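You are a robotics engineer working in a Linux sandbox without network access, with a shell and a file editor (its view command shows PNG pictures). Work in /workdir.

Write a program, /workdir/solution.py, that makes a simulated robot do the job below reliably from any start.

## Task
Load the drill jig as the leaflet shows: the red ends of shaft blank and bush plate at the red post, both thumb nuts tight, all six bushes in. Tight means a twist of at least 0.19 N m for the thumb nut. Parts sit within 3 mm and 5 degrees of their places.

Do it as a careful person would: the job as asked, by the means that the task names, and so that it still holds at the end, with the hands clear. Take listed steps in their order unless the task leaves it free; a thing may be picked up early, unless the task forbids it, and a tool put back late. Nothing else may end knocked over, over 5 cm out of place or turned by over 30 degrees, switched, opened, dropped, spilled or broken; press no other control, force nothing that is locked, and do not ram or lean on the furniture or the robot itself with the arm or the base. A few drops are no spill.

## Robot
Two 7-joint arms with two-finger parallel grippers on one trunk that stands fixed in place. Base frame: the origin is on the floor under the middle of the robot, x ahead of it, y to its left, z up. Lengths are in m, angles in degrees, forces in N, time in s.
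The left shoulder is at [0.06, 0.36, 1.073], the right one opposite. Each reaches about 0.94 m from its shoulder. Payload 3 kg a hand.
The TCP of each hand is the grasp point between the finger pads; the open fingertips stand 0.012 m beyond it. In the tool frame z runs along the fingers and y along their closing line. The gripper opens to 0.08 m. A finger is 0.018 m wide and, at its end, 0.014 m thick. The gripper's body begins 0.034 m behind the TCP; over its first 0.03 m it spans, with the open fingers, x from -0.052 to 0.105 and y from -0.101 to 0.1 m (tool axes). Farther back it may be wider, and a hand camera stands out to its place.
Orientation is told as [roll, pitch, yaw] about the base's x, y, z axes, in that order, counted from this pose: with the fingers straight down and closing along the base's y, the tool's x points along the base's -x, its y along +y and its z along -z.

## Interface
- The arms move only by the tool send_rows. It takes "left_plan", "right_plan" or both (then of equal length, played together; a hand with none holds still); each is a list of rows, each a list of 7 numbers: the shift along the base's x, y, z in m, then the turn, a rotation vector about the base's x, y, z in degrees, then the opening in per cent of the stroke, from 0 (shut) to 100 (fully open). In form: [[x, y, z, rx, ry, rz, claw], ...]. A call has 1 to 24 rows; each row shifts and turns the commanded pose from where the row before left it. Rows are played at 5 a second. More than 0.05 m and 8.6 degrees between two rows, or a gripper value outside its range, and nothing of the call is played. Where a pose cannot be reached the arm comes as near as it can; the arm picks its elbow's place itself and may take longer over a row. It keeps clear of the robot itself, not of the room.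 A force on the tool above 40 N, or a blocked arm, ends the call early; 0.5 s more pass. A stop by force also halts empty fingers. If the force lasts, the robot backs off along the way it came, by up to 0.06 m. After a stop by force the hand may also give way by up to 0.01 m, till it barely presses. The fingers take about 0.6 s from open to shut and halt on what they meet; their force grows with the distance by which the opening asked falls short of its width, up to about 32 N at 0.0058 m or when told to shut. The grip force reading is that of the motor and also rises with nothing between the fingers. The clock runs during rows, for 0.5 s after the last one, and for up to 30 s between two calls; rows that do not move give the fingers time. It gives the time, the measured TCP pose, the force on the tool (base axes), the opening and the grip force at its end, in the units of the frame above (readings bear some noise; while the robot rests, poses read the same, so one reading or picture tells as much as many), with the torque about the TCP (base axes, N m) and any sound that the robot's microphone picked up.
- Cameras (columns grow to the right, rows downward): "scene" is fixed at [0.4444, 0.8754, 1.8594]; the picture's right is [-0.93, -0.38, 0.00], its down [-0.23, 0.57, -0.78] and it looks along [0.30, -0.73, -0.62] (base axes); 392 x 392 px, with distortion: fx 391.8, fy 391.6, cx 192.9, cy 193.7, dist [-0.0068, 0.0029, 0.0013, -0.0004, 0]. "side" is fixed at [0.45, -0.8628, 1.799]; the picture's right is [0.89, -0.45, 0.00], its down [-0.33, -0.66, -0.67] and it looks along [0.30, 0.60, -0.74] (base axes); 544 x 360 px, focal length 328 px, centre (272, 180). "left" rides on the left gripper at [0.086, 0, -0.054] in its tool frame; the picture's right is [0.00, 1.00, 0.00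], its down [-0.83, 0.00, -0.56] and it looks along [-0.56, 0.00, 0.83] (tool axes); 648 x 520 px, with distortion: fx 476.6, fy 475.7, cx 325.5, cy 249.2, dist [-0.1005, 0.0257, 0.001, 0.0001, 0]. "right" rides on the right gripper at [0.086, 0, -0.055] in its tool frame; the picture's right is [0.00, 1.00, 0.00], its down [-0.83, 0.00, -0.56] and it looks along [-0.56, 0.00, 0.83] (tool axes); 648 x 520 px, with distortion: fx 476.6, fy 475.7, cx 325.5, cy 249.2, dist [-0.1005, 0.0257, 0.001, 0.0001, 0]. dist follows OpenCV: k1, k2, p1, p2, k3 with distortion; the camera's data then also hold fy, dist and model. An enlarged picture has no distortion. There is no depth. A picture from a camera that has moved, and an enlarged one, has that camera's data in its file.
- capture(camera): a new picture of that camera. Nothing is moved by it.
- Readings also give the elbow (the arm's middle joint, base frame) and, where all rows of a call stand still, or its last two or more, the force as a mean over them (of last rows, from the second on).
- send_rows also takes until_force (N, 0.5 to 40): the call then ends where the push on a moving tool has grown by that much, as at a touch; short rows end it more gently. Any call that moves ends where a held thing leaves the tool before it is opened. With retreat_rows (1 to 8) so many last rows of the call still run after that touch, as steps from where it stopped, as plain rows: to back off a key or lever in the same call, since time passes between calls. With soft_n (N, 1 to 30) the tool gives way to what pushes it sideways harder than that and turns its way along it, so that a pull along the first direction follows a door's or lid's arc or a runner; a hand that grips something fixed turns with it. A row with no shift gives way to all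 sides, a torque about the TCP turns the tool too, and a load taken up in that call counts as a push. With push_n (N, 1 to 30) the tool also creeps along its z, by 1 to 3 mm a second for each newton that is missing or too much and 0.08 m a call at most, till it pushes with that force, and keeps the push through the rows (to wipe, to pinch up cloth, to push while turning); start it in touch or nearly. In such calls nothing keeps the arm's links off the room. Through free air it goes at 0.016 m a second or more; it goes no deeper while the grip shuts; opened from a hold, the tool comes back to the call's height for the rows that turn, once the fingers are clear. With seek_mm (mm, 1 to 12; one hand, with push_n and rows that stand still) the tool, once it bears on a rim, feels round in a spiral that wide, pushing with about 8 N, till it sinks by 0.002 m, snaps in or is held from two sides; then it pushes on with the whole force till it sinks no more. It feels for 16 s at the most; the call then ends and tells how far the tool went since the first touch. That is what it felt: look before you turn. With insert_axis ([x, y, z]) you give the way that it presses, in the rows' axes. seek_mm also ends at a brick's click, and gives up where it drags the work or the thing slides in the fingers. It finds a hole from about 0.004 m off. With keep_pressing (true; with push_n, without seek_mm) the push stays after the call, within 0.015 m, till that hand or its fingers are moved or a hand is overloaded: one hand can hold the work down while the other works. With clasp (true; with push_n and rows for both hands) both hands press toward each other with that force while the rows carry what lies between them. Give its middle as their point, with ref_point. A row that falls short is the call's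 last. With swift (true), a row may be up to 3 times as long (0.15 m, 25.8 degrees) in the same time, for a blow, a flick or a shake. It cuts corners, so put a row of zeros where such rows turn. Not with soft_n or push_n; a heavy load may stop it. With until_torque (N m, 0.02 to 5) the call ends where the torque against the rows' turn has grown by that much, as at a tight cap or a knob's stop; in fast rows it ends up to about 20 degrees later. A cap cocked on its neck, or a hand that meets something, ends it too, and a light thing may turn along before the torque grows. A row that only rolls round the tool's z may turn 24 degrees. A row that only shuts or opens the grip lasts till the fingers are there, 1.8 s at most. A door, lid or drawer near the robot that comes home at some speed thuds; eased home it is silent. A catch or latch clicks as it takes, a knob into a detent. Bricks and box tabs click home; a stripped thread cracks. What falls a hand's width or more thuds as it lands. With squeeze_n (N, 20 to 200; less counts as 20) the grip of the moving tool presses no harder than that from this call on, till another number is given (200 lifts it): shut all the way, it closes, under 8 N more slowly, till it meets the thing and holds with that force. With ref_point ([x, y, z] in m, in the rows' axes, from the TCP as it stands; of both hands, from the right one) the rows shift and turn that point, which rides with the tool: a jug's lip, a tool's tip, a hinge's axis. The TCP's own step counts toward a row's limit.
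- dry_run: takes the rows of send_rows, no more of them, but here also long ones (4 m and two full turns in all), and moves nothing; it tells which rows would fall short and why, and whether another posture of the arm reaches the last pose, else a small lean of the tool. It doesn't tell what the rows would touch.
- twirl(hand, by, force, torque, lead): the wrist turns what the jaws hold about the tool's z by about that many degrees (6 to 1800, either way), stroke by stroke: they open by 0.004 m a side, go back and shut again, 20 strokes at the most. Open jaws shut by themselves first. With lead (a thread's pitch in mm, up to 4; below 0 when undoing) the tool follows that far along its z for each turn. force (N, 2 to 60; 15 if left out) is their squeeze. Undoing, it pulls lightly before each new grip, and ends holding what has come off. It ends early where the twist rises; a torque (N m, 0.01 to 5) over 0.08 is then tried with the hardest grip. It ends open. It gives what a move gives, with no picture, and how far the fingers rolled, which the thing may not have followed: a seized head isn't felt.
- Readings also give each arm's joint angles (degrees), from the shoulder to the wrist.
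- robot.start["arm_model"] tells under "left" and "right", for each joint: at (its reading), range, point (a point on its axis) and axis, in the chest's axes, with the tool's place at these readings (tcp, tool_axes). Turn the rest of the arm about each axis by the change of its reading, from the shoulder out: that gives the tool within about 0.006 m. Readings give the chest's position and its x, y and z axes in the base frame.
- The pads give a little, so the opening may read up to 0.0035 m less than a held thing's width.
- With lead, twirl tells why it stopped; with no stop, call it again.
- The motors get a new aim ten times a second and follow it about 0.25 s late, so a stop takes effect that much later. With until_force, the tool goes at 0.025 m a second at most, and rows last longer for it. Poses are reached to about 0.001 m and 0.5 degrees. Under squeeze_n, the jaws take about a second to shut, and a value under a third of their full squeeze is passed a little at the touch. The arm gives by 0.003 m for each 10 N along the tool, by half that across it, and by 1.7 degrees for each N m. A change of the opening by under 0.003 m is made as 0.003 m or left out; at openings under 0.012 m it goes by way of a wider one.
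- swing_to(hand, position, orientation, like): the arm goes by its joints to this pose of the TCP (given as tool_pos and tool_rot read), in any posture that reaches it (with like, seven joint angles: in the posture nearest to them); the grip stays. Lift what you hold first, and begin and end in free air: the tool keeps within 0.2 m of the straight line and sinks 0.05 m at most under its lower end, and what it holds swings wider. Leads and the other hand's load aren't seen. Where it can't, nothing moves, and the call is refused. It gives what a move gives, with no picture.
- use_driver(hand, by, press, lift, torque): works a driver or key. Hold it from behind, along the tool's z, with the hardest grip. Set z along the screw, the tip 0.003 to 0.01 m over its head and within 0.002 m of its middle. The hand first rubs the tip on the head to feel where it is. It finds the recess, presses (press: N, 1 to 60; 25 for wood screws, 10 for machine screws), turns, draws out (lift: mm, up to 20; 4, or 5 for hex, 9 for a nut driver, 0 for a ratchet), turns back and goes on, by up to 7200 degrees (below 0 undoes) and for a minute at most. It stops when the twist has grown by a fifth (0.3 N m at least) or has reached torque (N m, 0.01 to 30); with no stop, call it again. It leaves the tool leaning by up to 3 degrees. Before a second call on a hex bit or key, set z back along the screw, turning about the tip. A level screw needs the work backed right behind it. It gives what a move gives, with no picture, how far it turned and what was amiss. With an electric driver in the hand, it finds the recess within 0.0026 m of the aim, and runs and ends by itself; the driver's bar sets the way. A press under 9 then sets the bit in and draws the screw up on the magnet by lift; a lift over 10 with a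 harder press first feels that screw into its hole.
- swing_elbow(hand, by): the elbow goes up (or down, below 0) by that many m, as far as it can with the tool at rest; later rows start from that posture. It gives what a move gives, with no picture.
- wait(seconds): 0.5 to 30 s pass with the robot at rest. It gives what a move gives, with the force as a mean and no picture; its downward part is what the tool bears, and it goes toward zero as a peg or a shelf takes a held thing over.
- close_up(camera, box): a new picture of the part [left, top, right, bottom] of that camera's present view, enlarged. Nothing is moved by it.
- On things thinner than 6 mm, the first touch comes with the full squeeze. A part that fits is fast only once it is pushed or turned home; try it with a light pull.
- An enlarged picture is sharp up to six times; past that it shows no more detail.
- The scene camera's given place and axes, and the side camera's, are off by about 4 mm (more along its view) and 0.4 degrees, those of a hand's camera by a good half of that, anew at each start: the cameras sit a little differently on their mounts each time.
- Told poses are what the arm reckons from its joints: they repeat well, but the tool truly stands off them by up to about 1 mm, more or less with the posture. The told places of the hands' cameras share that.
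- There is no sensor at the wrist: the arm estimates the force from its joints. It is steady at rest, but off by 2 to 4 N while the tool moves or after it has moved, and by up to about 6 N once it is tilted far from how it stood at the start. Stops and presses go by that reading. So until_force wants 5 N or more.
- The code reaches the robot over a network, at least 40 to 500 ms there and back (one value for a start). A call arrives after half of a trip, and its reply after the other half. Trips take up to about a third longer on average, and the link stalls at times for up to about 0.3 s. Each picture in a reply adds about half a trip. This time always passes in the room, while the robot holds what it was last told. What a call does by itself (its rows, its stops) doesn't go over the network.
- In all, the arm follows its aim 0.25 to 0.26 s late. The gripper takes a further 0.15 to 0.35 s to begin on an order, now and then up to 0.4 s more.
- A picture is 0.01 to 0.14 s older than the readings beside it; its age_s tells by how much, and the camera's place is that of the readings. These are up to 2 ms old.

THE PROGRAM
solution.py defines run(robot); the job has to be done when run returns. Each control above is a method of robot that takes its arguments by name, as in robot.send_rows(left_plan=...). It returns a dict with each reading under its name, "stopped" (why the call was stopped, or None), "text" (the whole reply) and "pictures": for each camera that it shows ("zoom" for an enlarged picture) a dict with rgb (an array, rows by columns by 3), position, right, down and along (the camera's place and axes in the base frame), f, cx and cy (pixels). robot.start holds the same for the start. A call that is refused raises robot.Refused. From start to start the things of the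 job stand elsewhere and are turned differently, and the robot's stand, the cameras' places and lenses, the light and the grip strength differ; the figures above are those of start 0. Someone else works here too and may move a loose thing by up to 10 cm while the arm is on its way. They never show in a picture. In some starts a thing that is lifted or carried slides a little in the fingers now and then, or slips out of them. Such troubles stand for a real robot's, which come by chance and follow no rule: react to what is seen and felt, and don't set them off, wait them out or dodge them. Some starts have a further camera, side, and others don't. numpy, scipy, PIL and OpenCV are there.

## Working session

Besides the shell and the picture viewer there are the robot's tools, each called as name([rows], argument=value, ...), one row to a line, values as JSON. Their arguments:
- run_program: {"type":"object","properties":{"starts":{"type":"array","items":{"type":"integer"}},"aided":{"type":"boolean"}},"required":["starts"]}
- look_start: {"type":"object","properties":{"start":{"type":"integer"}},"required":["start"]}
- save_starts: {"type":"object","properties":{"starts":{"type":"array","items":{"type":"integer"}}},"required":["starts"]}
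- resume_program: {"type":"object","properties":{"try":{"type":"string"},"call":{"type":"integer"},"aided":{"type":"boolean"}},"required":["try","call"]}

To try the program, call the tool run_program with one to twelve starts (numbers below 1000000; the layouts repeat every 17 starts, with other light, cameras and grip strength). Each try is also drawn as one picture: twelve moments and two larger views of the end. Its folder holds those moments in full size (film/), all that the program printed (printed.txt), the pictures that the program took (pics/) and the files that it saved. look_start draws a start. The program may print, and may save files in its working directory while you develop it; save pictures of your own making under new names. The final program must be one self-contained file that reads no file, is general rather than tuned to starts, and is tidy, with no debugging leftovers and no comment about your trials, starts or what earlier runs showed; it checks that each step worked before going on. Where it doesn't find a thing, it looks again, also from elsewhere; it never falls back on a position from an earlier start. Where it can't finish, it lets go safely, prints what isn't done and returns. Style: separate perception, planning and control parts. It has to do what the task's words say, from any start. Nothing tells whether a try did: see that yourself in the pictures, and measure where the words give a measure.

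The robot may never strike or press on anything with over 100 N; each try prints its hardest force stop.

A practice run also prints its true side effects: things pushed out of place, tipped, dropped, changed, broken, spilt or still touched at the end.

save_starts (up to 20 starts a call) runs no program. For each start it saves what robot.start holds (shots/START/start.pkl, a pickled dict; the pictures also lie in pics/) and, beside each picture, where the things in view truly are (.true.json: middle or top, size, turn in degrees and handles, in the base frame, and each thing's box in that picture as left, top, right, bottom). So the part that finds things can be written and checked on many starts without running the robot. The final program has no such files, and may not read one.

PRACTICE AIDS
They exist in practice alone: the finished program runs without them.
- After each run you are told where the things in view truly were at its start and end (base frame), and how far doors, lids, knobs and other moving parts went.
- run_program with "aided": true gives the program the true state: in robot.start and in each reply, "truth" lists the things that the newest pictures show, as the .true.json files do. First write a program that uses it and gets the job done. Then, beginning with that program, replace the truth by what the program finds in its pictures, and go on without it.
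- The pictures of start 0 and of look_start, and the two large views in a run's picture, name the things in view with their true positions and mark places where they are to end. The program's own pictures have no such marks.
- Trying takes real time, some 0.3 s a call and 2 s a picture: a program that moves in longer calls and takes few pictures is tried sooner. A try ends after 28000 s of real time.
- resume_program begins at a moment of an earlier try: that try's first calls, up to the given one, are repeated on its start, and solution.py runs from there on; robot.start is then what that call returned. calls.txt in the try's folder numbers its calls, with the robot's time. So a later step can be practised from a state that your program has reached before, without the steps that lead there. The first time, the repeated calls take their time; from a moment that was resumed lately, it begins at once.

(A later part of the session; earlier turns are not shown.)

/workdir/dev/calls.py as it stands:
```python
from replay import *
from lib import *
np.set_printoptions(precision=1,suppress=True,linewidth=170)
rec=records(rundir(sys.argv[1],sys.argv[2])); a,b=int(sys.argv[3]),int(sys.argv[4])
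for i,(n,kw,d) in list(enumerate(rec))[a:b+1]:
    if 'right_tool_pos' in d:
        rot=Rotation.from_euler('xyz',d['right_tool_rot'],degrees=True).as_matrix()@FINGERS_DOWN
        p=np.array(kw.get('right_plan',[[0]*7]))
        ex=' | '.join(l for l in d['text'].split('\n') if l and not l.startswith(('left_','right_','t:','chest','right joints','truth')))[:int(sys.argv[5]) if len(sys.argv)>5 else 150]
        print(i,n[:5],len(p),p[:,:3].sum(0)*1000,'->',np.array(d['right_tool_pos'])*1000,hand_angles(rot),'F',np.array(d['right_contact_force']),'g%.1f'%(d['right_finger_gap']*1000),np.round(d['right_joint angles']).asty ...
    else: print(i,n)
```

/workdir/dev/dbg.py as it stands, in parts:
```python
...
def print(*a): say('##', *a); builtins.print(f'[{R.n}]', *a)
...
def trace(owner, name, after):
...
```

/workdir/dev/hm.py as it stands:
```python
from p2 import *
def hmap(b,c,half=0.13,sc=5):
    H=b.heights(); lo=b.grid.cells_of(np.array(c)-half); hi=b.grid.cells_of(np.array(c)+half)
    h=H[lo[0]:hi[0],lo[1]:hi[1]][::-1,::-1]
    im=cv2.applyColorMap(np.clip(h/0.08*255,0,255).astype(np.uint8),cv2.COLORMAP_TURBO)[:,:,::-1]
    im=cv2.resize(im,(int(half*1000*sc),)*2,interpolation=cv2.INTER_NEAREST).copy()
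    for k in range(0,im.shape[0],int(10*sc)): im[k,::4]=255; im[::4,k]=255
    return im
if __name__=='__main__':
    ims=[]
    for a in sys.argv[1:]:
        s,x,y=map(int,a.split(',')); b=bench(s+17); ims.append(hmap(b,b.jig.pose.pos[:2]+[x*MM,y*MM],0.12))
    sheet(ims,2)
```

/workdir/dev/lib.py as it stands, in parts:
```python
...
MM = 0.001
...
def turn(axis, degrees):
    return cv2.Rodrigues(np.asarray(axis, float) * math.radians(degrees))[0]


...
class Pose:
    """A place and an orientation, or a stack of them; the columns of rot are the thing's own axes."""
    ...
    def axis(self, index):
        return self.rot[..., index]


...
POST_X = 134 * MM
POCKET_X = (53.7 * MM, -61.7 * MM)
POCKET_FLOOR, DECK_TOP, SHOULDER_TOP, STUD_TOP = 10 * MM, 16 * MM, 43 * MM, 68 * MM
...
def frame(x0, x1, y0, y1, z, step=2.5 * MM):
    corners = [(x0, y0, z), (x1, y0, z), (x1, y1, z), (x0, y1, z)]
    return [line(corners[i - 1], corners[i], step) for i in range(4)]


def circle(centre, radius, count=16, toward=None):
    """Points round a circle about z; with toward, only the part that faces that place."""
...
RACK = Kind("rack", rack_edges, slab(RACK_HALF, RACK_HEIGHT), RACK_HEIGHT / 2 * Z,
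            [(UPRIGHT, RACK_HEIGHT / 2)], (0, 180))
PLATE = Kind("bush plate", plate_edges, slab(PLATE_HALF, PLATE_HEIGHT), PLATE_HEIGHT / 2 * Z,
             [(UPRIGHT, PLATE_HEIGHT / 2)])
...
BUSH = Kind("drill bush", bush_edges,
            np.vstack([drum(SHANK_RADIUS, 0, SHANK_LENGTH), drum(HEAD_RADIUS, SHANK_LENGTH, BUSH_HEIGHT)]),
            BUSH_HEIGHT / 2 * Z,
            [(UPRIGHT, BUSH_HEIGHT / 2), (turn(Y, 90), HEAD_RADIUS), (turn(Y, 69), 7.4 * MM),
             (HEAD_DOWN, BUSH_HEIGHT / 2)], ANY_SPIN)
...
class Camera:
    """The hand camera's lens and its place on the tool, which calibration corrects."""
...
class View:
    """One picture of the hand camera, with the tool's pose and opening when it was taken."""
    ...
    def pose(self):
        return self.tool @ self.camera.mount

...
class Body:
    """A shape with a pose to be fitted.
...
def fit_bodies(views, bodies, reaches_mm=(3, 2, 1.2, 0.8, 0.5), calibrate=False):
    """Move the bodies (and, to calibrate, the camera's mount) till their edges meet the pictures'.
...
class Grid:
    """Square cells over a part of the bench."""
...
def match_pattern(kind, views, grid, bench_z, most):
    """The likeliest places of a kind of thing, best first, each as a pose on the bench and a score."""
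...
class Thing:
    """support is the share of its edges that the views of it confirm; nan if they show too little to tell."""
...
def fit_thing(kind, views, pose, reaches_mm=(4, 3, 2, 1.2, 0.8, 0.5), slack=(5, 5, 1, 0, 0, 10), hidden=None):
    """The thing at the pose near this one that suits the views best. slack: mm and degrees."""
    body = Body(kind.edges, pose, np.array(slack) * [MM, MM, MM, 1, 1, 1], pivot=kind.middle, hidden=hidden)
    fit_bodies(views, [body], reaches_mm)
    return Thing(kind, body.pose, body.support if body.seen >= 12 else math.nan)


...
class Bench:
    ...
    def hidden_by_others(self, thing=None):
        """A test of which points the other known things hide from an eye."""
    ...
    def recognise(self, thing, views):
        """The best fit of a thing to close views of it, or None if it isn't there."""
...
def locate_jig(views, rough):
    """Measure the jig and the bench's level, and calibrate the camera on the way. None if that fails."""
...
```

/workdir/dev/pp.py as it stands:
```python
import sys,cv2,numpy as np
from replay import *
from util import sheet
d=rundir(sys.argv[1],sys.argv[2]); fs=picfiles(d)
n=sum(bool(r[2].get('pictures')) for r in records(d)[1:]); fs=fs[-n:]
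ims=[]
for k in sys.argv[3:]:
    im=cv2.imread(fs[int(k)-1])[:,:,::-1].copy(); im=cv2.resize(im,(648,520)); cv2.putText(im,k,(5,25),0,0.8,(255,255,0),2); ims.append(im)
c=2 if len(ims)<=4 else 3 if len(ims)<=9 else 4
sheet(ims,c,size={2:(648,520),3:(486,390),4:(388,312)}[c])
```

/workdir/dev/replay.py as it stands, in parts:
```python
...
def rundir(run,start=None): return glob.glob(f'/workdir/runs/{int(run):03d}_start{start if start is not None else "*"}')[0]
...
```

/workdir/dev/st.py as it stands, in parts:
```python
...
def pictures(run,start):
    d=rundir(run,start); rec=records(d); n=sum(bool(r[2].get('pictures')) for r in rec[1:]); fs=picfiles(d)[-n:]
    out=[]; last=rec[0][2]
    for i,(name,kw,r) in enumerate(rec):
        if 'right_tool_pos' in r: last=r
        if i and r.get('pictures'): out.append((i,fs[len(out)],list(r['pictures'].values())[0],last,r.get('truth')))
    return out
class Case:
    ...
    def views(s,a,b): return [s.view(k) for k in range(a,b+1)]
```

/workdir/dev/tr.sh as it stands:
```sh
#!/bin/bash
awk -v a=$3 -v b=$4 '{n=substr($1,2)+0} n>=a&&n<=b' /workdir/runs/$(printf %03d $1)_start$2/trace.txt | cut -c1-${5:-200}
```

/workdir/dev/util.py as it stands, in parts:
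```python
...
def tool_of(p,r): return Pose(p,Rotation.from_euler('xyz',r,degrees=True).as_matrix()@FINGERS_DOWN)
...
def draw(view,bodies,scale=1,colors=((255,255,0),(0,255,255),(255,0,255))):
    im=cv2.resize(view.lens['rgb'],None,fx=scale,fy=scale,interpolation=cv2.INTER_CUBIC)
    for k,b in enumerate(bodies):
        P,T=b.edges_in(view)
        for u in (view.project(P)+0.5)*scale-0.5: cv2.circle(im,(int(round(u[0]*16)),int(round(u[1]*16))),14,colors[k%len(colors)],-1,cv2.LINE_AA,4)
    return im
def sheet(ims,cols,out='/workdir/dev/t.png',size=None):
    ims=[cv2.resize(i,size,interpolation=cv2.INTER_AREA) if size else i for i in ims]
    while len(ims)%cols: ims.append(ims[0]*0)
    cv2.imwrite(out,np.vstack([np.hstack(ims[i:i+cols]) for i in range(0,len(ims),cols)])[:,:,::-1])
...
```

View /workdir/dev/t1.png

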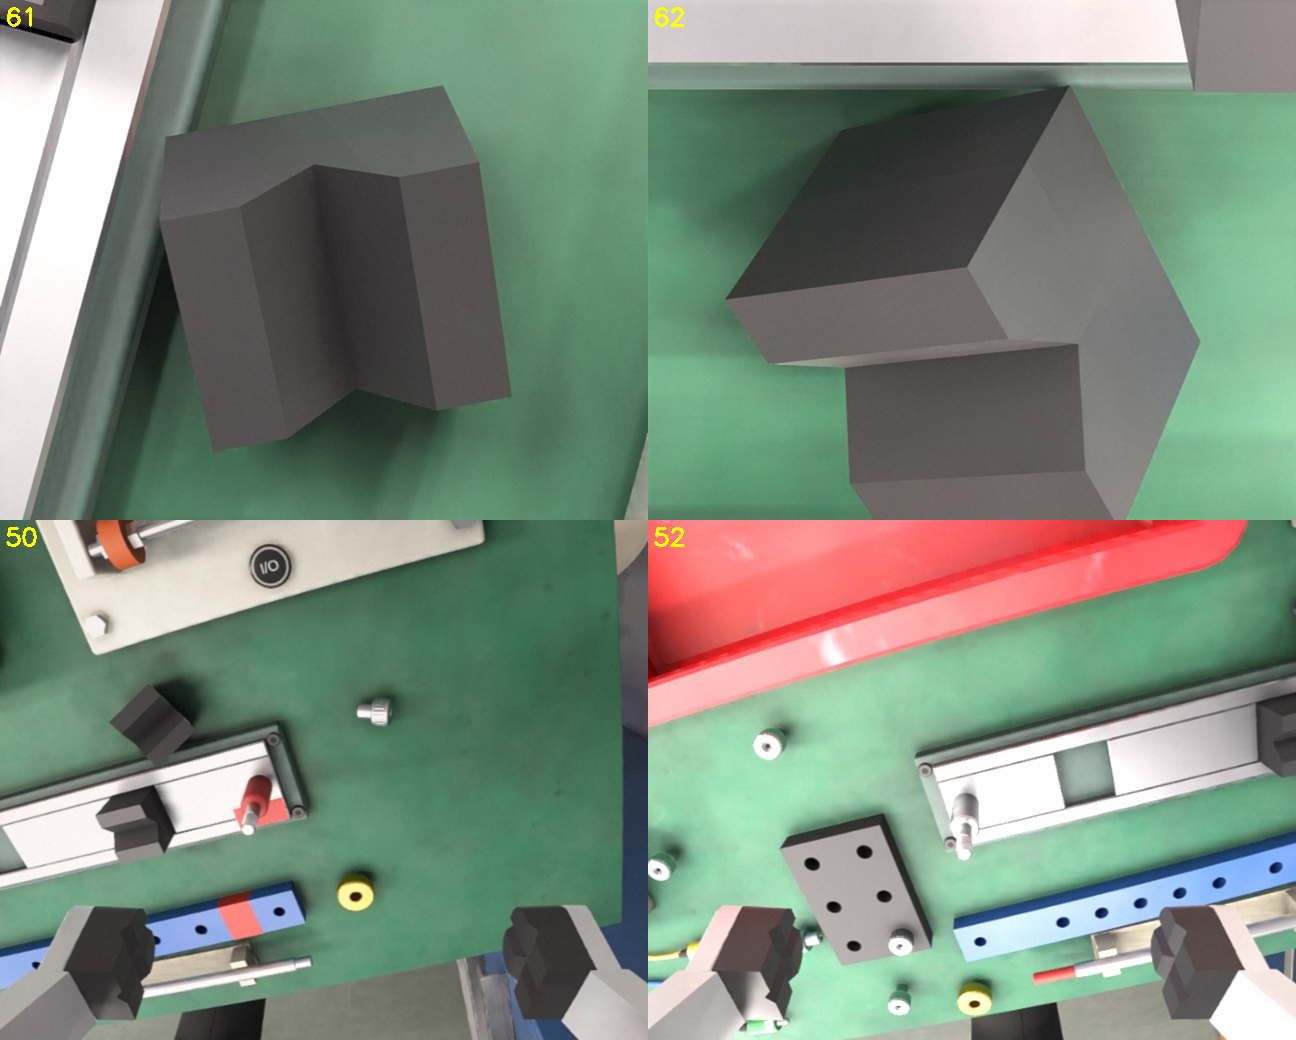

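View /workdir/dev/t2.png

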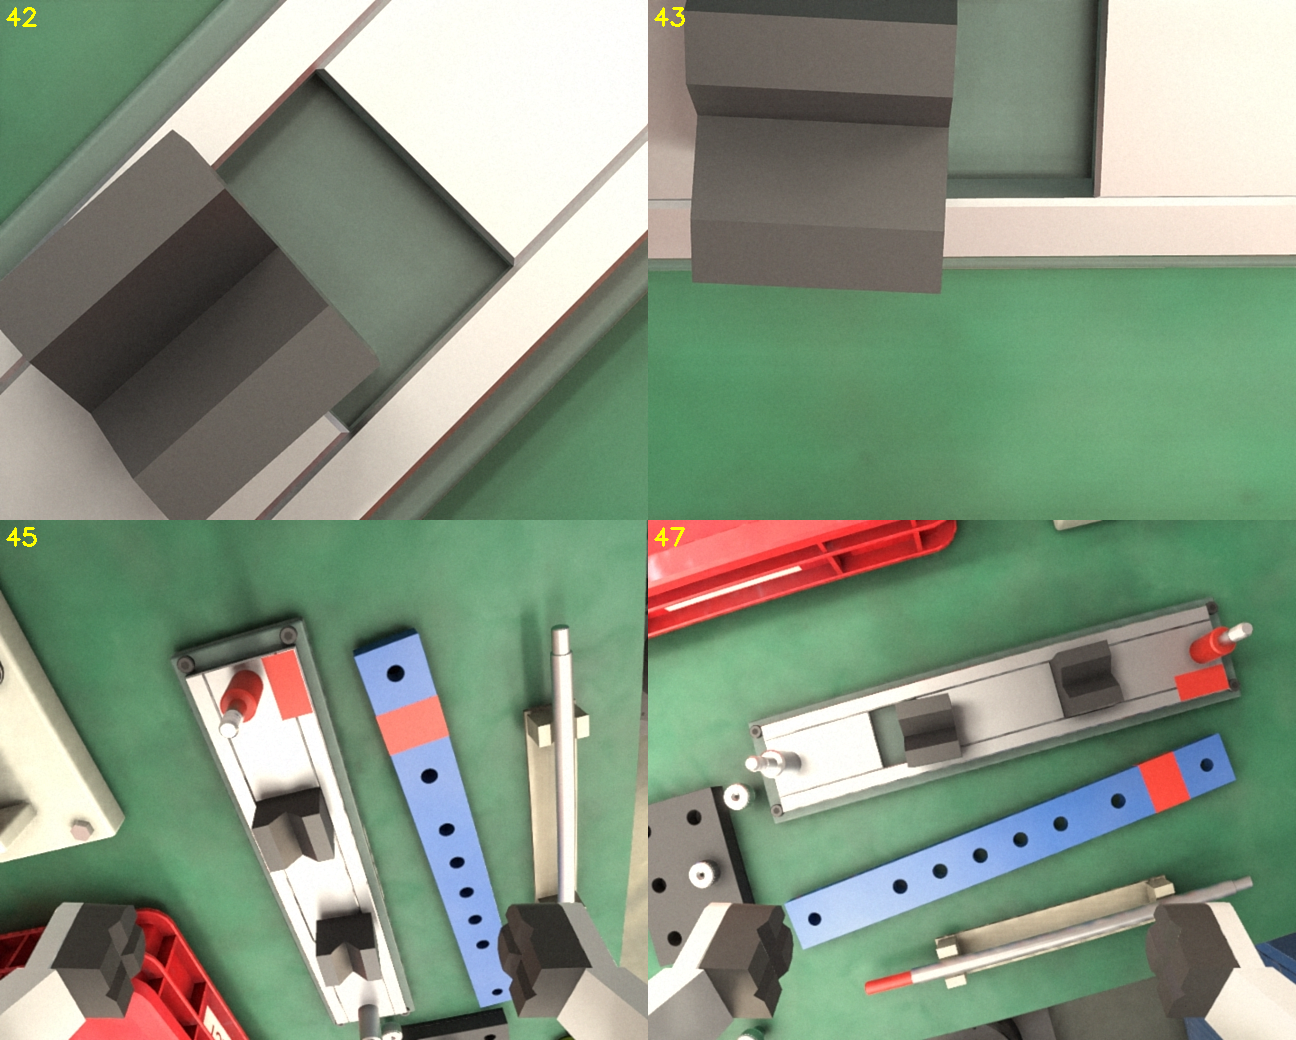

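```bash
cd /workdir/dev && ./tr.sh 20 3 270 400 170 | head -50; python3 - <<'E'
from st import *
for r,s in ((20,3),(20,4),(20,11),(20,13)):
    p=pictures(r,s); print(r,s,[(k+1,x[0]) for k,x in enumerate(p)][-1])
p=pictures(20,3); print([(k+1,x[0]) for k,x in enumerate(p) if 270<x[0]<380])
E
```

```text
[270 p64 813s] is_seated True err [ 0.2 -0.4 -1.4] tilt 0 yaw 14.0 
[270 p64 813s] PLAN drill bush [694.4 -34.4 807. ] up 0.00 s0.81 err [-0.6 -0.4 -1. ] tilt 90 yaw -93.0 :: c19.9 g5.9 sw0 firm 0 seat None room4 sh0 pick [14.  1.  0.] pl
[272 p65 845s] again 1 drill bush [694.2 -34.5 807.2] up 0.00 s0.86 err [-0.8 -0.5 -0.8] tilt 90 yaw -93.0
[281 p66 858s] take gap 16.5 hold [15.4  3.1  7.2] [-163.3  -89.  -178.7] joints [24.9 46.2  2.4 83.4 -1.6 51.3 13.4] 
[283 p66 865s] send_rows {'until_force': 6.0} stopped in row 12 : FORCE;  z 813.7
[285 p66 869s] set_down [ 584.5 -160.7  806. ] [120.  90.   0.] 
[289 p68 876s] recognise drill bush guess [ 579.5 -152.   806. ] -> drill bush [ 577.9 -152.9  806.7] up 0.00 s0.81 err [-1.1  0.1 -1.3] tilt 90 yaw 31.0 
[289 p68 876s] PLAN drill bush [ 577.9 -152.9  806.7] up 0.00 s0.81 err [-1.1  0.1 -1.3] tilt 90 yaw 31.0 :: c13.7 g5.5 sw0 firm 1 seat -75 room4 sh4 pick [123.  38.   0.
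[291 p69 883s] again 1 drill bush [ 578.3 -153.7  806.5] up 0.00 s0.48 err [-0.7 -0.7 -1.5] tilt 90 yaw 31.0
[296 p71 891s] again 2 drill bush [ 577.8 -152.9  806.7] up 0.00 s0.82 err [-1.2  0.1 -1.3] tilt 90 yaw 31.0
[306 p72 908s] take gap 14.5 hold [11.9 -0.  20.3] [180.  -51.6 180. ] joints [ 27.1  25.    4.3 122.4 -58.5  49.2 -45.7] 
[308 p73 913s] fit_held drill bush moved [-1.   0.   1.6] [-0.  -5.9  0. ] err [1.5 2.1 1. ] tilt 1 yaw -121.0 
[308 p73 913s] correction [-0.   0.1  1.1] yaw 0.00 
[314 p73 920s] send_rows {'until_force': 10} stopped in row 6 : FORCE;  z 879.0
[315 p73 925s] send_rows {'push_n': 10, 'seek_mm': 4, 'insert_axis': [0, 0, -1]} the right tool went since the first touch: [0.0021, 0.0019, -0.0086] | stopped in row 3 :
[315 p73 925s] insert off goal [2.5 2.  3.1] F [0.3 0.7 1.7] 
[318 p74 928s] is_seated True err [-0.5  0.1 -0.9] tilt 0 yaw -121.0 
[319 p74 930s] PLAN drill bush [ 701.7 -105.2  805.5] up 0.00 s0.71 err [-0.3  0.8 -2.5] tilt 90 yaw -8.0 :: c27.7 g6.0 sw0 firm 0 seat None room4 sh0 pick [25. -6.  0.] 
[321 p75 961s] again 1 drill bush [ 702.1 -104.   805.5] up 0.00 s0.64 err [ 0.1  2.  -2.5] tilt 90 yaw -8.0
[330 p76 973s] ## Setback: the fingers didn't close on the drill bush.
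[335 p78 982s] recognise drill bush guess [ 702.1 -104.   805.5] -> None 
[370 p93 1058s] recognise drill bush guess [571.5  60.  808. ] -> drill bush [571.7  67.9 805.7] up 0.00 s0.56 err [-62.3  37.9  -4.3] tilt 0 yaw 32.0 
[370 p93 1058s] PLAN drill bush [571.7  67.9 805.7] up 0.00 s0.56 err [-62.3  37.9  -4.3] tilt 0 yaw 32.0 :: c39.7 g6.4 sw1 firm 0 seat None room4 sh0 pick [-25.   2.  10
[372 p94 1090s] again 1 drill bush [571.6  67.3 805.6] up 0.00 s0.36 err [-62.4  37.3  -4.4] tilt 0 yaw 32.0
[376 p96 1095s] again 2 drill bush [571.8  67.6 805.8] up 0.00 s0.47 err [-62.2  37.6  -4.2] tilt 0 yaw 32.0
[376 p96 1095s] ## Setback: the drill bush is no longer there.
[381 p98 1102s] recognise drill bush guess [571.7  67.9 805.7] -> drill bush [571.5  67.9 806.7] up 0.00 s0.55 err [-62.5  37.9  -3.3] tilt 0 yaw 32.0 
[381 p98 1102s] PLAN drill bush [583.5 -76.1 814.5] up 1.00 s0.83 err [-0.5 -0.1 -0.5] tilt 0 yaw -90.0 :: c0.5 g0.2 sw0 firm 1 seat -21 room4 sh0 pick [-60.   0.   0.] p
[383 p99 1106s] again 1 drill bush [583.5 -75.6 814.5] up 1.00 s0.98 err [-0.5  0.4 -0.5] tilt 0 yaw -90.0
[392 p100 1118s] take gap 14.7 hold [-0.5  0.  24.5] [-180.    -0.4 -180. ] joints [ 54.2  28.6 -26.1 116.7  18.8  39.1  75.8] 
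[394 p101 1122s] fit_held drill bush moved [ 0.2 -0.  -0.1] [-0.  -0.6  0. ] err [-0.1  0.7 -1.3] tilt 0 yaw -90.0 
[394 p101 1122s] correction [ 0.4 -0.3  0.7] yaw -0.04 
[400 p101 1130s] insert off goal [-0.2  0.5  0.5] F [-1.   0.   4.9] 
20 3 (350, 1099)
20 4 (85, 222)
20 11 (79, 198)
20 13 (97, 268)
[(65, 272), (66, 279), (67, 287), (68, 289), (69, 291), (70, 294), (71, 296), (72, 304), (73, 308), (74, 318), (75, 321), (76, 328), (77, 333), (78, 335), (79, 337), (80, 339), (81, 341), (82, 344), (83, 346), (84, 348), (85, 350), (86, 352), (87, 354), (88, 356), (89, 360), (90, 363), (91, 365), (92, 368), (93, 370), (94, 372), (95, 374), (96, 376), (97, 379)]
```

```bash
cd /workdir/dev && python3 pp.py 20 13 73 74 75 78 79 84
```

```text
(no output)
```

View /workdir/dev/t.png

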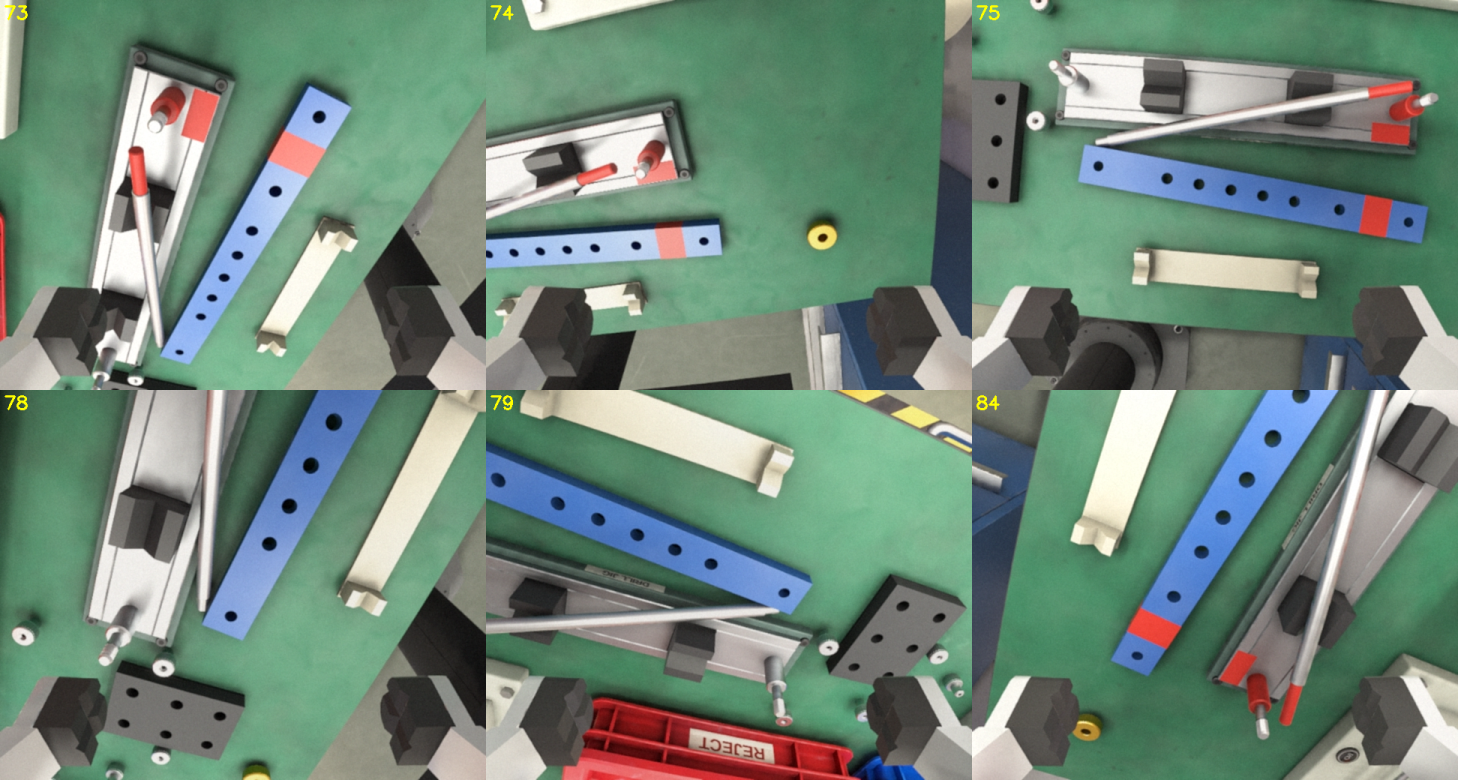

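```bash
cd /workdir/dev && python3 pp.py 20 3 75 76 77 78 83 85 86 82 91
```

```text
(no output)
```

View /workdir/dev/t.png

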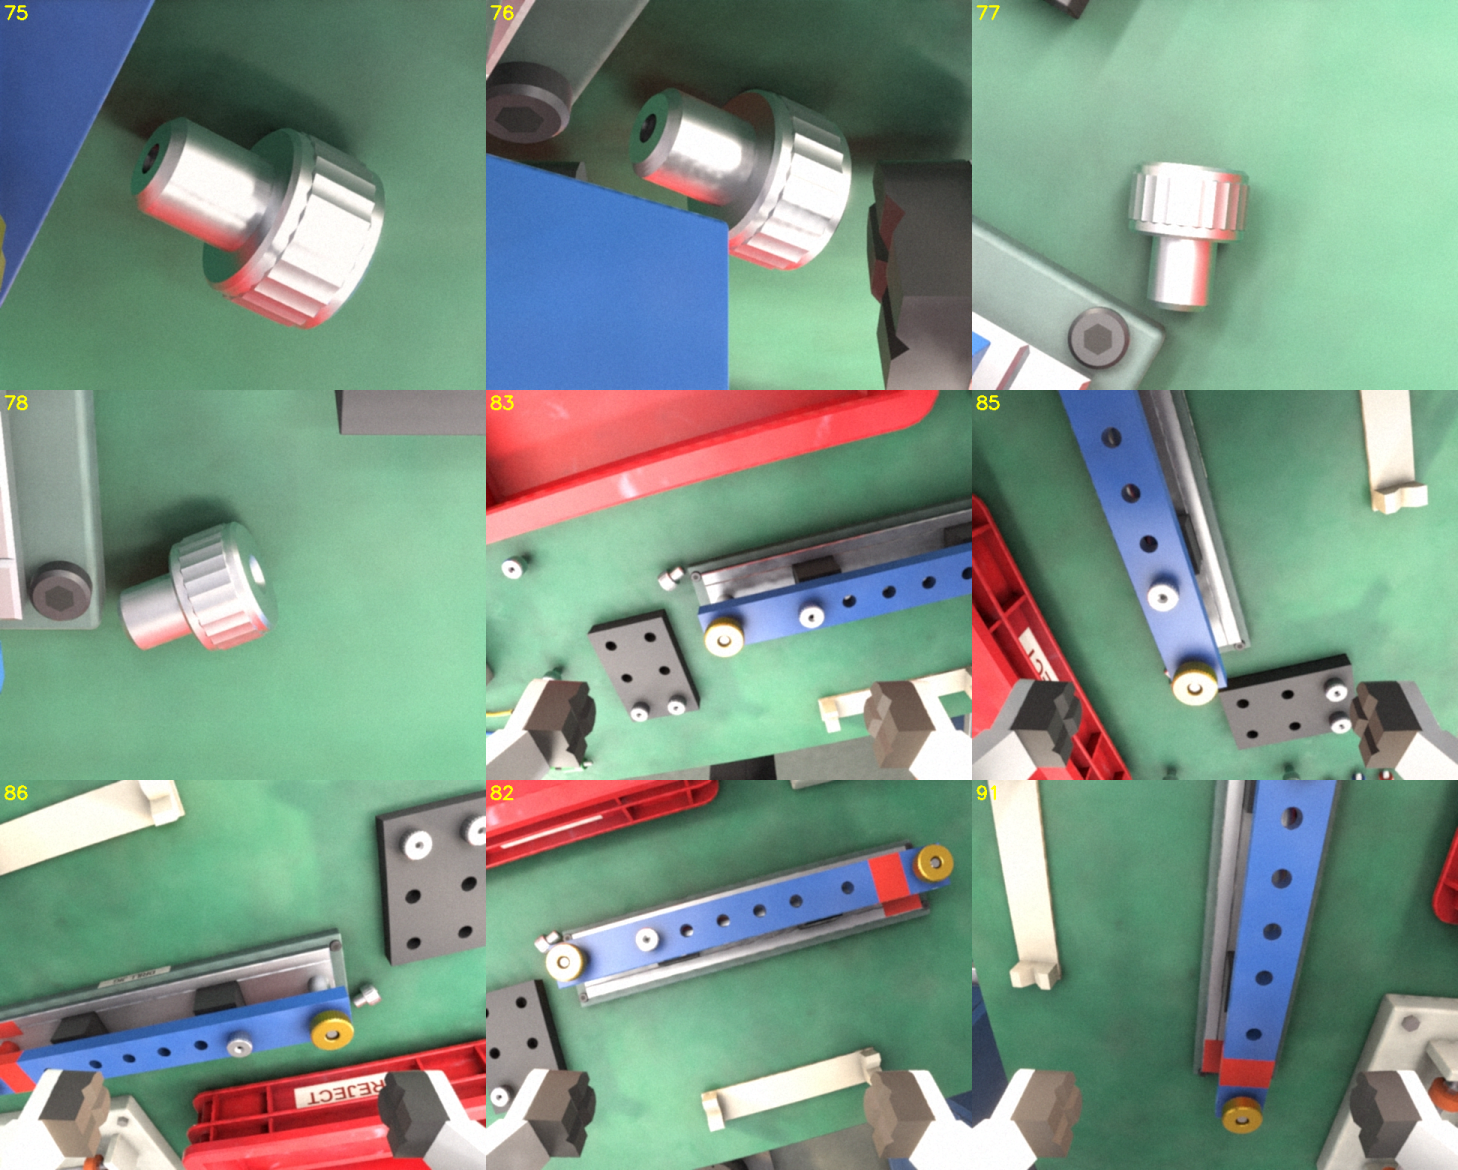

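```bash
cd /workdir/dev && python3 calls.py 20 3 319 333 60 | cut -c1-220; cat > t30.py <<'E'
from st import *
import time
c=Case(20,3,336); b=c.b
V=c.views(77,78)
print([ (np.array(t['centre'])*1000,t['tilt'],t['yaw']) for t in V[0].truth if t['name']=='drill bush' and 'centre' in t], b.z, b.jig.pose.pos)
th=Thing(BUSH,Pose([.702,-.104,.7955]))
t0=time.time(); r=b.recognise(th,V); print(r and (r.middle,r.support),time.time()-t0)
hid=b.hidden_by_others()
fits=[]
for rot in Rotation.random(200,random_state=0).as_matrix():
    p=Pose(np.array([.701,-.111,.808])-rot@BUSH.middle,rot)
    fits.append(fit_thing(BUSH,V,p,slack=(5,5,5,15,15,15),hidden=hid))
print(time.time()-t0)
fits.sort(key=lambda f:-np.nan_to_num(f.support))
for f in fits[:12]: print(f.middle*1000,f.pose.axis(2),f.support)
sheet([draw(v,[Body(BUSH.edges,fits[0].pose,[0]*6)]) for v in V+c.views(75,75)],3)
E
python3 t30.py
```

```text
319 swing 1 [0 0 0] -> [ 668.5 -210.5  915.5] [ 50.2 -46.3   0.4] F [-0.2  0.4  0.5] g20.7 [ -14   22   28  122   86   18 -121] right hand out of reach, approached as far as the arm can: r
320 send_ 11 [ 40.6 107.3 -53.1] -> [ 709.4 -103.4  861.9] [25.1 -6.1  0.3] F [-0.9 -0.3 -0.7] g31.7 [ 36  39 -17  97  17  40 -14] 
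321 close_up
322 send_ 10 [  0.2   1.7 -25. ] -> [ 709.6 -101.6  837.2] [29.1 -6.1  0.3] F [-1.4 -0.3  0.4] g31.7 [ 34  42 -15  96  17  38 -18] 
323 send_ 2 [-0.4  0.3 -0.1] -> [ 709.6 -101.7  837.2] [29.1 -6.1  0.3] F [-1.4 -0.3  0.5] g31.7 [ 34  42 -15  96  17  38 -18] 
324 send_ 2 [-0.4  0.4 -0.1] -> [ 707.9 -101.2  836.1] [29.1 -6.1  0.3] F [-1.2  0.   0.5] g31.7 [ 35  42 -15  96  17  38 -18] 
325 send_ 2 [0.8 0.  0.6] -> [ 708.9 -100.5  837.3] [29.1 -6.1  0.3] F [-1.7 -0.2  0.1] g31.7 [ 35  42 -15  96  17  38 -18] 
326 send_ 2 [ 0.1 -0.5 -0.2] -> [ 709.4 -101.9  837.2] [29.1 -6.6  0.3] F [-1.8  0.1  0. ] g31.7 [ 34  42 -14  97  17  37 -18] 
327 send_ 9 [  0.   0. -20.] -> [ 709.7 -101.6  817.1] [29.1 -6.6  0.3] F [-0.9  0.7  1. ] g31.7 [ 34  44 -14  96  18  36 -19] 
328 close_up
329 send_ 3 [0. 0. 0.] -> [ 709.7 -101.6  817.6] [29.1 -6.6  0.3] F [-1.   1.2  1.8] g9.0 [ 34  44 -14  96  18  36 -19] 
330 send_ 3 [0. 0. 0.] -> [ 709.7 -101.6  817.6] [29.1 -6.6  0.3] F [-1.1  1.1  0.7] g32.1 [ 34  44 -14  96  18  36 -19] 
331 send_ 6 [ 0.  0. 25.] -> [ 709.1 -101.7  842.2] [29.1 -6.6  0.3] F [-1.   0.8 -1.2] g32.1 [ 34  41 -14  97  17  38 -18] 
332 send_ 20 [ 13.4 -38.   73.8] -> [ 722.4 -139.3  916.1] [-60.   33.8  -0.1] F [ 0.4  1.1 -0.1] g32.1 [ 25  46 -21  77  47  80  51] 
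333 close_up
[(array([584., -40., 815.]), 0, -90.0), (array([584., -76., 815.]), 0, -90.0), (array([744.,   7., 810.]), 0, -125.0), (array([ 672., -205.,  855.]), 0, -121.0), (array([ 701., -111.,  808.]), 90, 24.0), (array([634.,  30., 810.]), 0, 32.0)] 0.7979960696055329 [ 0.67 -0.28  0.8 ]
(array([ 0.7 , -0.11,  0.81]), np.float64(0.7909604519774012)) 0.8775844573974609
6.053845643997192
[ 700.27 -111.16  808.12] [-0.42  0.91  0.  ] 0.8181818181818182
[ 700.26 -111.16  808.08] [-0.42  0.91  0.01] 0.8114285714285714
[ 700.27 -111.17  808.06] [-0.42  0.91 -0.  ] 0.8022598870056498
[ 701.   -110.96  806.53] [-0.44  0.9   0.  ] 0.7808988764044944
[ 700.48 -110.93  807.53] [-0.44  0.9   0.03] 0.7542857142857143
[ 701.08 -111.09  806.28] [-0.42  0.91 -0.07] 0.75
[ 700.92 -110.89  807.19] [-0.41  0.91  0.01] 0.7415730337078652
[ 701.14 -110.69  806.94] [-0.38  0.92  0.04] 0.7371428571428571
[ 700.87 -110.89  807.34] [-0.41  0.91  0.01] 0.7318435754189944
[ 701.24 -110.82  806.88] [-0.35  0.94 -0.02] 0.7314285714285714
[ 700.86 -110.92  807.39] [-0.4   0.91  0.01] 0.7257142857142858
[ 700.48 -111.    807.51] [-0.43  0.9   0.02] 0.7231638418079096
```

View /workdir/dev/t.png

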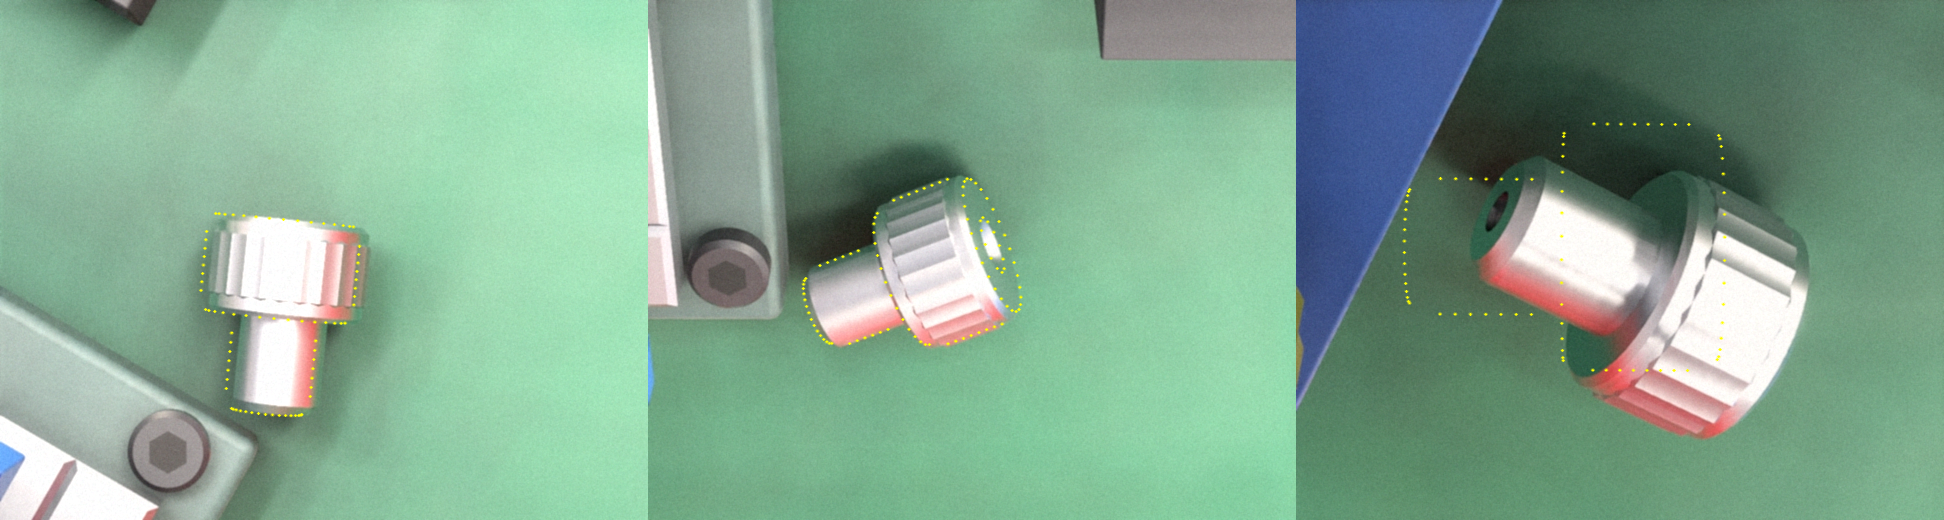

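```bash
cd /workdir/runs && grep -h locate_jig 01[789]*/trace.txt 020*/trace.txt | cut -c1-140; grep -h "correction" 020*/trace.txt | sed 's/.*\[\(.*\)\] yaw.*/\1/' | awk '{s+=$3;q+=$3*$3;n++} END {print s/n, sqrt(q/n-(s/n)^2), n}'; for k in "vee block" "shaft blank" "bush plate" "thumb nut" "drill bush"; do echo $k; grep -h "recognise $k" 020*/trace.txt | grep -v None | grep "tilt 0" | sed 's/.*err \[\([^]]*\)\].*/\1/' | awk '($1*$1+$2*$2<25){s+=$3;q+=$3*$3;n++} END {print s/n, sqrt(q/n-(s/n)^2), n}'; done; grep -h "insert off" 020*/trace.txt | sed 's/.*goal \[\([^]]*\)\].*/\1/' | awk '{s+=$3;q+=$3*$3;n++} END {print s/n, sqrt(q/n-(s/n)^2), n}'; grep -h "set_down" -B1 020*/trace.txt | head -30 | cut -c1-150
```

```text
[26 p13 48s] locate_jig [ 721.5 -280.   800.2] [-90.   0.   0.] mount [-3.6 -0.7 -1.7] (7s)
[27 p13 41s] locate_jig [ 671.4 -280.1  798.9] [-90.1   0.    0. ] mount [-0.8  1.8  3.4] (6s)
[27 p13 41s] locate_jig [ 672.1 -229.8  798.8] [-90.   0.   0.] mount [ 1.2 -0.1  1.1] (7s)
[27 p13 46s] locate_jig [ 621.6 -279.7  799.6] [-90.   0.   0.] mount [-1.4 -1.   3.9] (7s)
[28 p13 45s] locate_jig [ 622.  -230.5  799.6] [-90.   0.   0.] mount [-3.5  0.3  6.9] (6s)
[26 p13 42s] locate_jig [ 671.3 -229.5  799.6] [-89.9   0.    0. ] mount [-3.2  1.3  3.1] (7s)
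[26 p13 42s] locate_jig [ 621.9 -279.6  799. ] [-89.9   0.    0. ] mount [-2.2  0.1  1.3] (7s)
[33 p15 69s] locate_jig [ 721.6 -280.   800.1] [-90.   0.   0.] mount [-3.3 -0.6 -1.5] (8s)
[30 p15 49s] locate_jig [ 621.7 -279.7  799. ] [-90.   0.   0.] mount [-4.8 -0.2  3.7] (7s)
[31 p15 58s] locate_jig [ 622.  -279.8  799.3] [-89.9   0.    0. ] mount [ 3.8  0.9 -6.4] (7s)
[30 p15 48s] locate_jig [ 622.1 -279.5  799.3] [-90.   0.   0.] mount [-1.3  2.4 -1.6] (8s)
[33 p15 46s] locate_jig [ 671.5 -280.   798.2] [-90.   0.   0.] mount [-0.9  1.9  3.7] (8s)
[34 p15 60s] locate_jig [ 672.2 -229.8  798.9] [-90.   0.   0.] mount [1.2 0.3 1.2] (8s)
[33 p15 62s] locate_jig [ 671.2 -229.4  799. ] [-90.   0.   0.] mount [-3.1  2.   3.5] (8s)
[31 p15 46s] locate_jig [ 622.  -279.6  798.8] [-89.9   0.    0. ] mount [-2.2  0.4  1.1] (7s)
[33 p15 69s] locate_jig [ 721.6 -279.9  800. ] [-90.   0.   0.] mount [-3.6 -0.5 -1.6] (7s)
[30 p15 57s] locate_jig [ 572.3 -230.1  799.3] [-90.   0.   0.] mount [ 2.1 -0.3  2.8] (7s)
[34 p15 76s] locate_jig [ 671.5 -229.9  798.9] [-90.   0.   0.] mount [-1.6  0.6  1. ] (7s)
[31 p15 52s] locate_jig [ 672.2 -329.5  798.6] [-90.   0.   0.] mount [-0.5 -1.2 -4.2] (7s)
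[30 p15 49s] locate_jig [ 621.8 -279.7  799.2] [-89.9   0.    0. ] mount [-4.9 -0.6  3.3] (7s)
[31 p15 58s] locate_jig [ 622.1 -279.9  799.2] [-89.9   0.    0. ] mount [ 4.2  0.2 -6.1] (7s)
[30 p15 48s] locate_jig [ 622.1 -279.5  799.2] [-90.   0.   0.] mount [-1.2  2.7 -1.5] (7s)
[33 p15 62s] locate_jig [ 721.4 -230.5  799.1] [-90.   0.   0.] mount [-0.4  1.3  0.4] (7s)
[30 p15 43s] locate_jig [ 671.5 -280.   798. ] [-90.1   0.    0. ] mount [-0.5  1.3  4.2] (7s)
[33 p15 59s] locate_jig [ 672.1 -229.8  799.1] [-90.   0.   0.] mount [1.3 0.3 1. ] (7s)
[30 p15 49s] locate_jig [ 621.7 -279.6  799.3] [-90.   0.   0.] mount [-1.5 -1.   4.1] (7s)
[31 p15 53s] locate_jig [ 572.3 -280.2  799.3] [-90.   0.   0.] mount [-0.8  0.7  1.6] (7s)
0.475 0.441891 112
vee block
0.0592593 0.648793 27
shaft blank
0.341667 0.269129 12
bush plate
-0.116667 0.362476 12
thumb nut
0.295833 0.346986 24
drill bush
-0.0323077 0.448967 65
2.24414 2.86116 111
[151 p62 398s] take gap 15.0 hold [ 8.1  2.7 11.2] [-165.9  -66.2 -177.4] joints [  2.2  42.2  23.6  94.7 -24.8  49.  -54.9] 
[156 p62 413s] set_down [ 596.2 -558.   803.8] [120.  69.   0.] 
--
[420 p115 1277s] take gap 21.2 hold [-8.2 -8.5 10.4] [  -2.6  -83.5 -119.4] joints [ 42.5  50.5 -16.5  78.7  20.4  47.6 -30.9] 
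[424 p115 1288s] set_down [ 638.2 -156.9  808. ] [150.  90.   0.] 
--
[392 p99 1126s] send_rows {'until_force': 6.0} stopped in row 12 : FORCE;  z 828.5
[394 p99 1130s] set_down [ 578.2 -201.5  798.6] [0. 0. 0.] 
--
[149 p59 376s] send_rows {'until_force': 6.0} stopped in row 12 : FORCE;  z 816.0
[151 p59 379s] set_down [601.8  38.3 819.2] [-150.    0. -180.] 
--
[93 p39 248s] send_rows {'until_force': 6.0} stopped in row 11 : FORCE;  z 815.7
[95 p39 252s] set_down [ 613.4 -487.9  803. ] [120. -69.   0.] 
--
[107 p43 307s] take gap 14.7 hold [ 8.2  0.  10.1] [ 120.7  -83.7 -120.7] joints [-10.8  35.6  37.3 113.4 -41.4  40.3 -39. ] 
[112 p43 325s] set_down [ 609.1 -565.3  807.2] [-30.  80.  90.] 
--
[316 p73 930s] send_rows {'until_force': 6.0} stopped in row 11 : FORCE;  z 821.4
[318 p73 934s] set_down [ 528.1 -151.5  799.2] [30.  0.  0.] 
--
[340 p79 1000s] send_rows {'until_force': 6.0} stopped in row 12 : FORCE;  z 817.1
[342 p79 1004s] set_down [ 532.1 -153.5  807.2] [180.  90.   0.] 
--
[356 p83 1059s] send_rows {'until_force': 6.0} stopped in row 12 : FORCE;  z 817.6
[358 p83 1063s] set_down [ 516.  -150.9  803. ] [-30.  69.  -0.] 
--
[84 p37 188s] take gap 35.9 hold [-14.7  -0.   25.9] [-180.    39.6  180. ] joints [ -2.2  33.6  10.7 109.7 -88.1  24.8 -69.9] 
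[89 p37 201s] set_down [ 669.5 -540.   798. ] [90.  0.  0.] 
--
```

```bash
cd /workdir/dev && cat > t31.py <<'E'
from st import *
import lib,glob
def survey(run,start):
    P=pictures(run,start); _,f,p,last,_=P[0]
    cam=Camera(dict(p,rgb=cv2.imread(f)),tool_of(last['right_tool_pos'],last['right_tool_rot']))
    tr=[l for l in open(rundir(run,start)+'/trace.txt') if 'locate_jig' in l][0]
    n=int(tr.split()[1][1:]); xy=[float(v)/1000 for v in tr.split('[')[2].split(']')[0].split()]
    V=[View(dict(p,rgb=cv2.imread(f)[:,:,::-1].copy()),cam,np.array(last['right_tool_pos']),last['right_finger_gap']) for _,f,p,last,_ in P[n-13:n]]
    return V,Pose([*xy[:2],.8],turn(Z,-90))
groups={'studtop':lambda e:[circle((x,0,STUD_TOP),3*MM,12) for x in (POST_X,-POST_X)],
 'label':lambda e:frame(112*MM,145*MM,-27*MM,-11*MM,DECK_TOP,4*MM),
 'pockets':lambda e:sum([frame(x-15.5*MM,x+15.5*MM,-18.5*MM,18.5*MM,DECK_TOP,4*MM) for x in POCKET_X],[]),
 'screws':lambda e:[circle((x,y,12.5*MM),4.2*MM,8) for y in (26*MM,-26*MM) for x in (151*MM,-151*MM)]}
if __name__=='__main__':
  for s in (1,3,4,5,9,10,11,12,13,14,15,16):
    V,r=survey(20,s); b=locate_jig(V,r); out=[b.z*1000]
    grid=Grid(r.pos - [0.26, 0.3, 0], r.pos + [0.12, 0.3, 0])
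    for k in (PLATE,RACK):
        p=match_pattern(k,V,b.grid,b.z,1)[0][0]; out.append(fit_thing(k,V,p,slack=(5,5,5,0,0,5)).pose.pos[2]*1000)
    for g,e in groups.items():
        B=Body(e,b.jig.pose,np.array([1*MM,1*MM,5*MM,0,0,0])); fit_bodies(V,[B],(1.2,.8,.5,.5)); out.append(B.pose.pos[2]*1000)
    print(s,np.round(np.array(out)-800,1),flush=True)
E
python3 t31.py
```

```text
1 [-0.   0.5  0.1  0.   1.1 -0.3  0.4]
3 [-2.  -1.1 -1.7 -1.9 -0.9 -2.3 -2.6]
4 [-0.8  0.1 -0.2 -0.4  0.5 -1.1 -0.5]
5 [-0.6 -0.1 -0.3 -0.6  0.4 -0.9 -0.7]
9 [-0.7  0.1 -0.3 -0.3  0.7 -1.  -0.1]
10 [-0.7 -0.2 -0.3 -0.6  0.3 -1.2 -0.3]
11 [-1.1 -0.1 -0.3 -0.4  0.3 -1.2 -0.7]
12 [-1.4 -0.4 -0.8 -1.   0.  -1.7 -1. ]
13 [-0.8 -0.  -0.3 -0.5  0.2 -1.1 -0.5]
14 [-0.8  0.  -0.1 -0.2  0.8 -1.  -0.1]
15 [-0.8 -0.2 -0.3 -0.5  0.4 -1.  -0.5]
16 [-0.9  0.  -0.7 -0.8  0.2 -1.2 -0.6]
```

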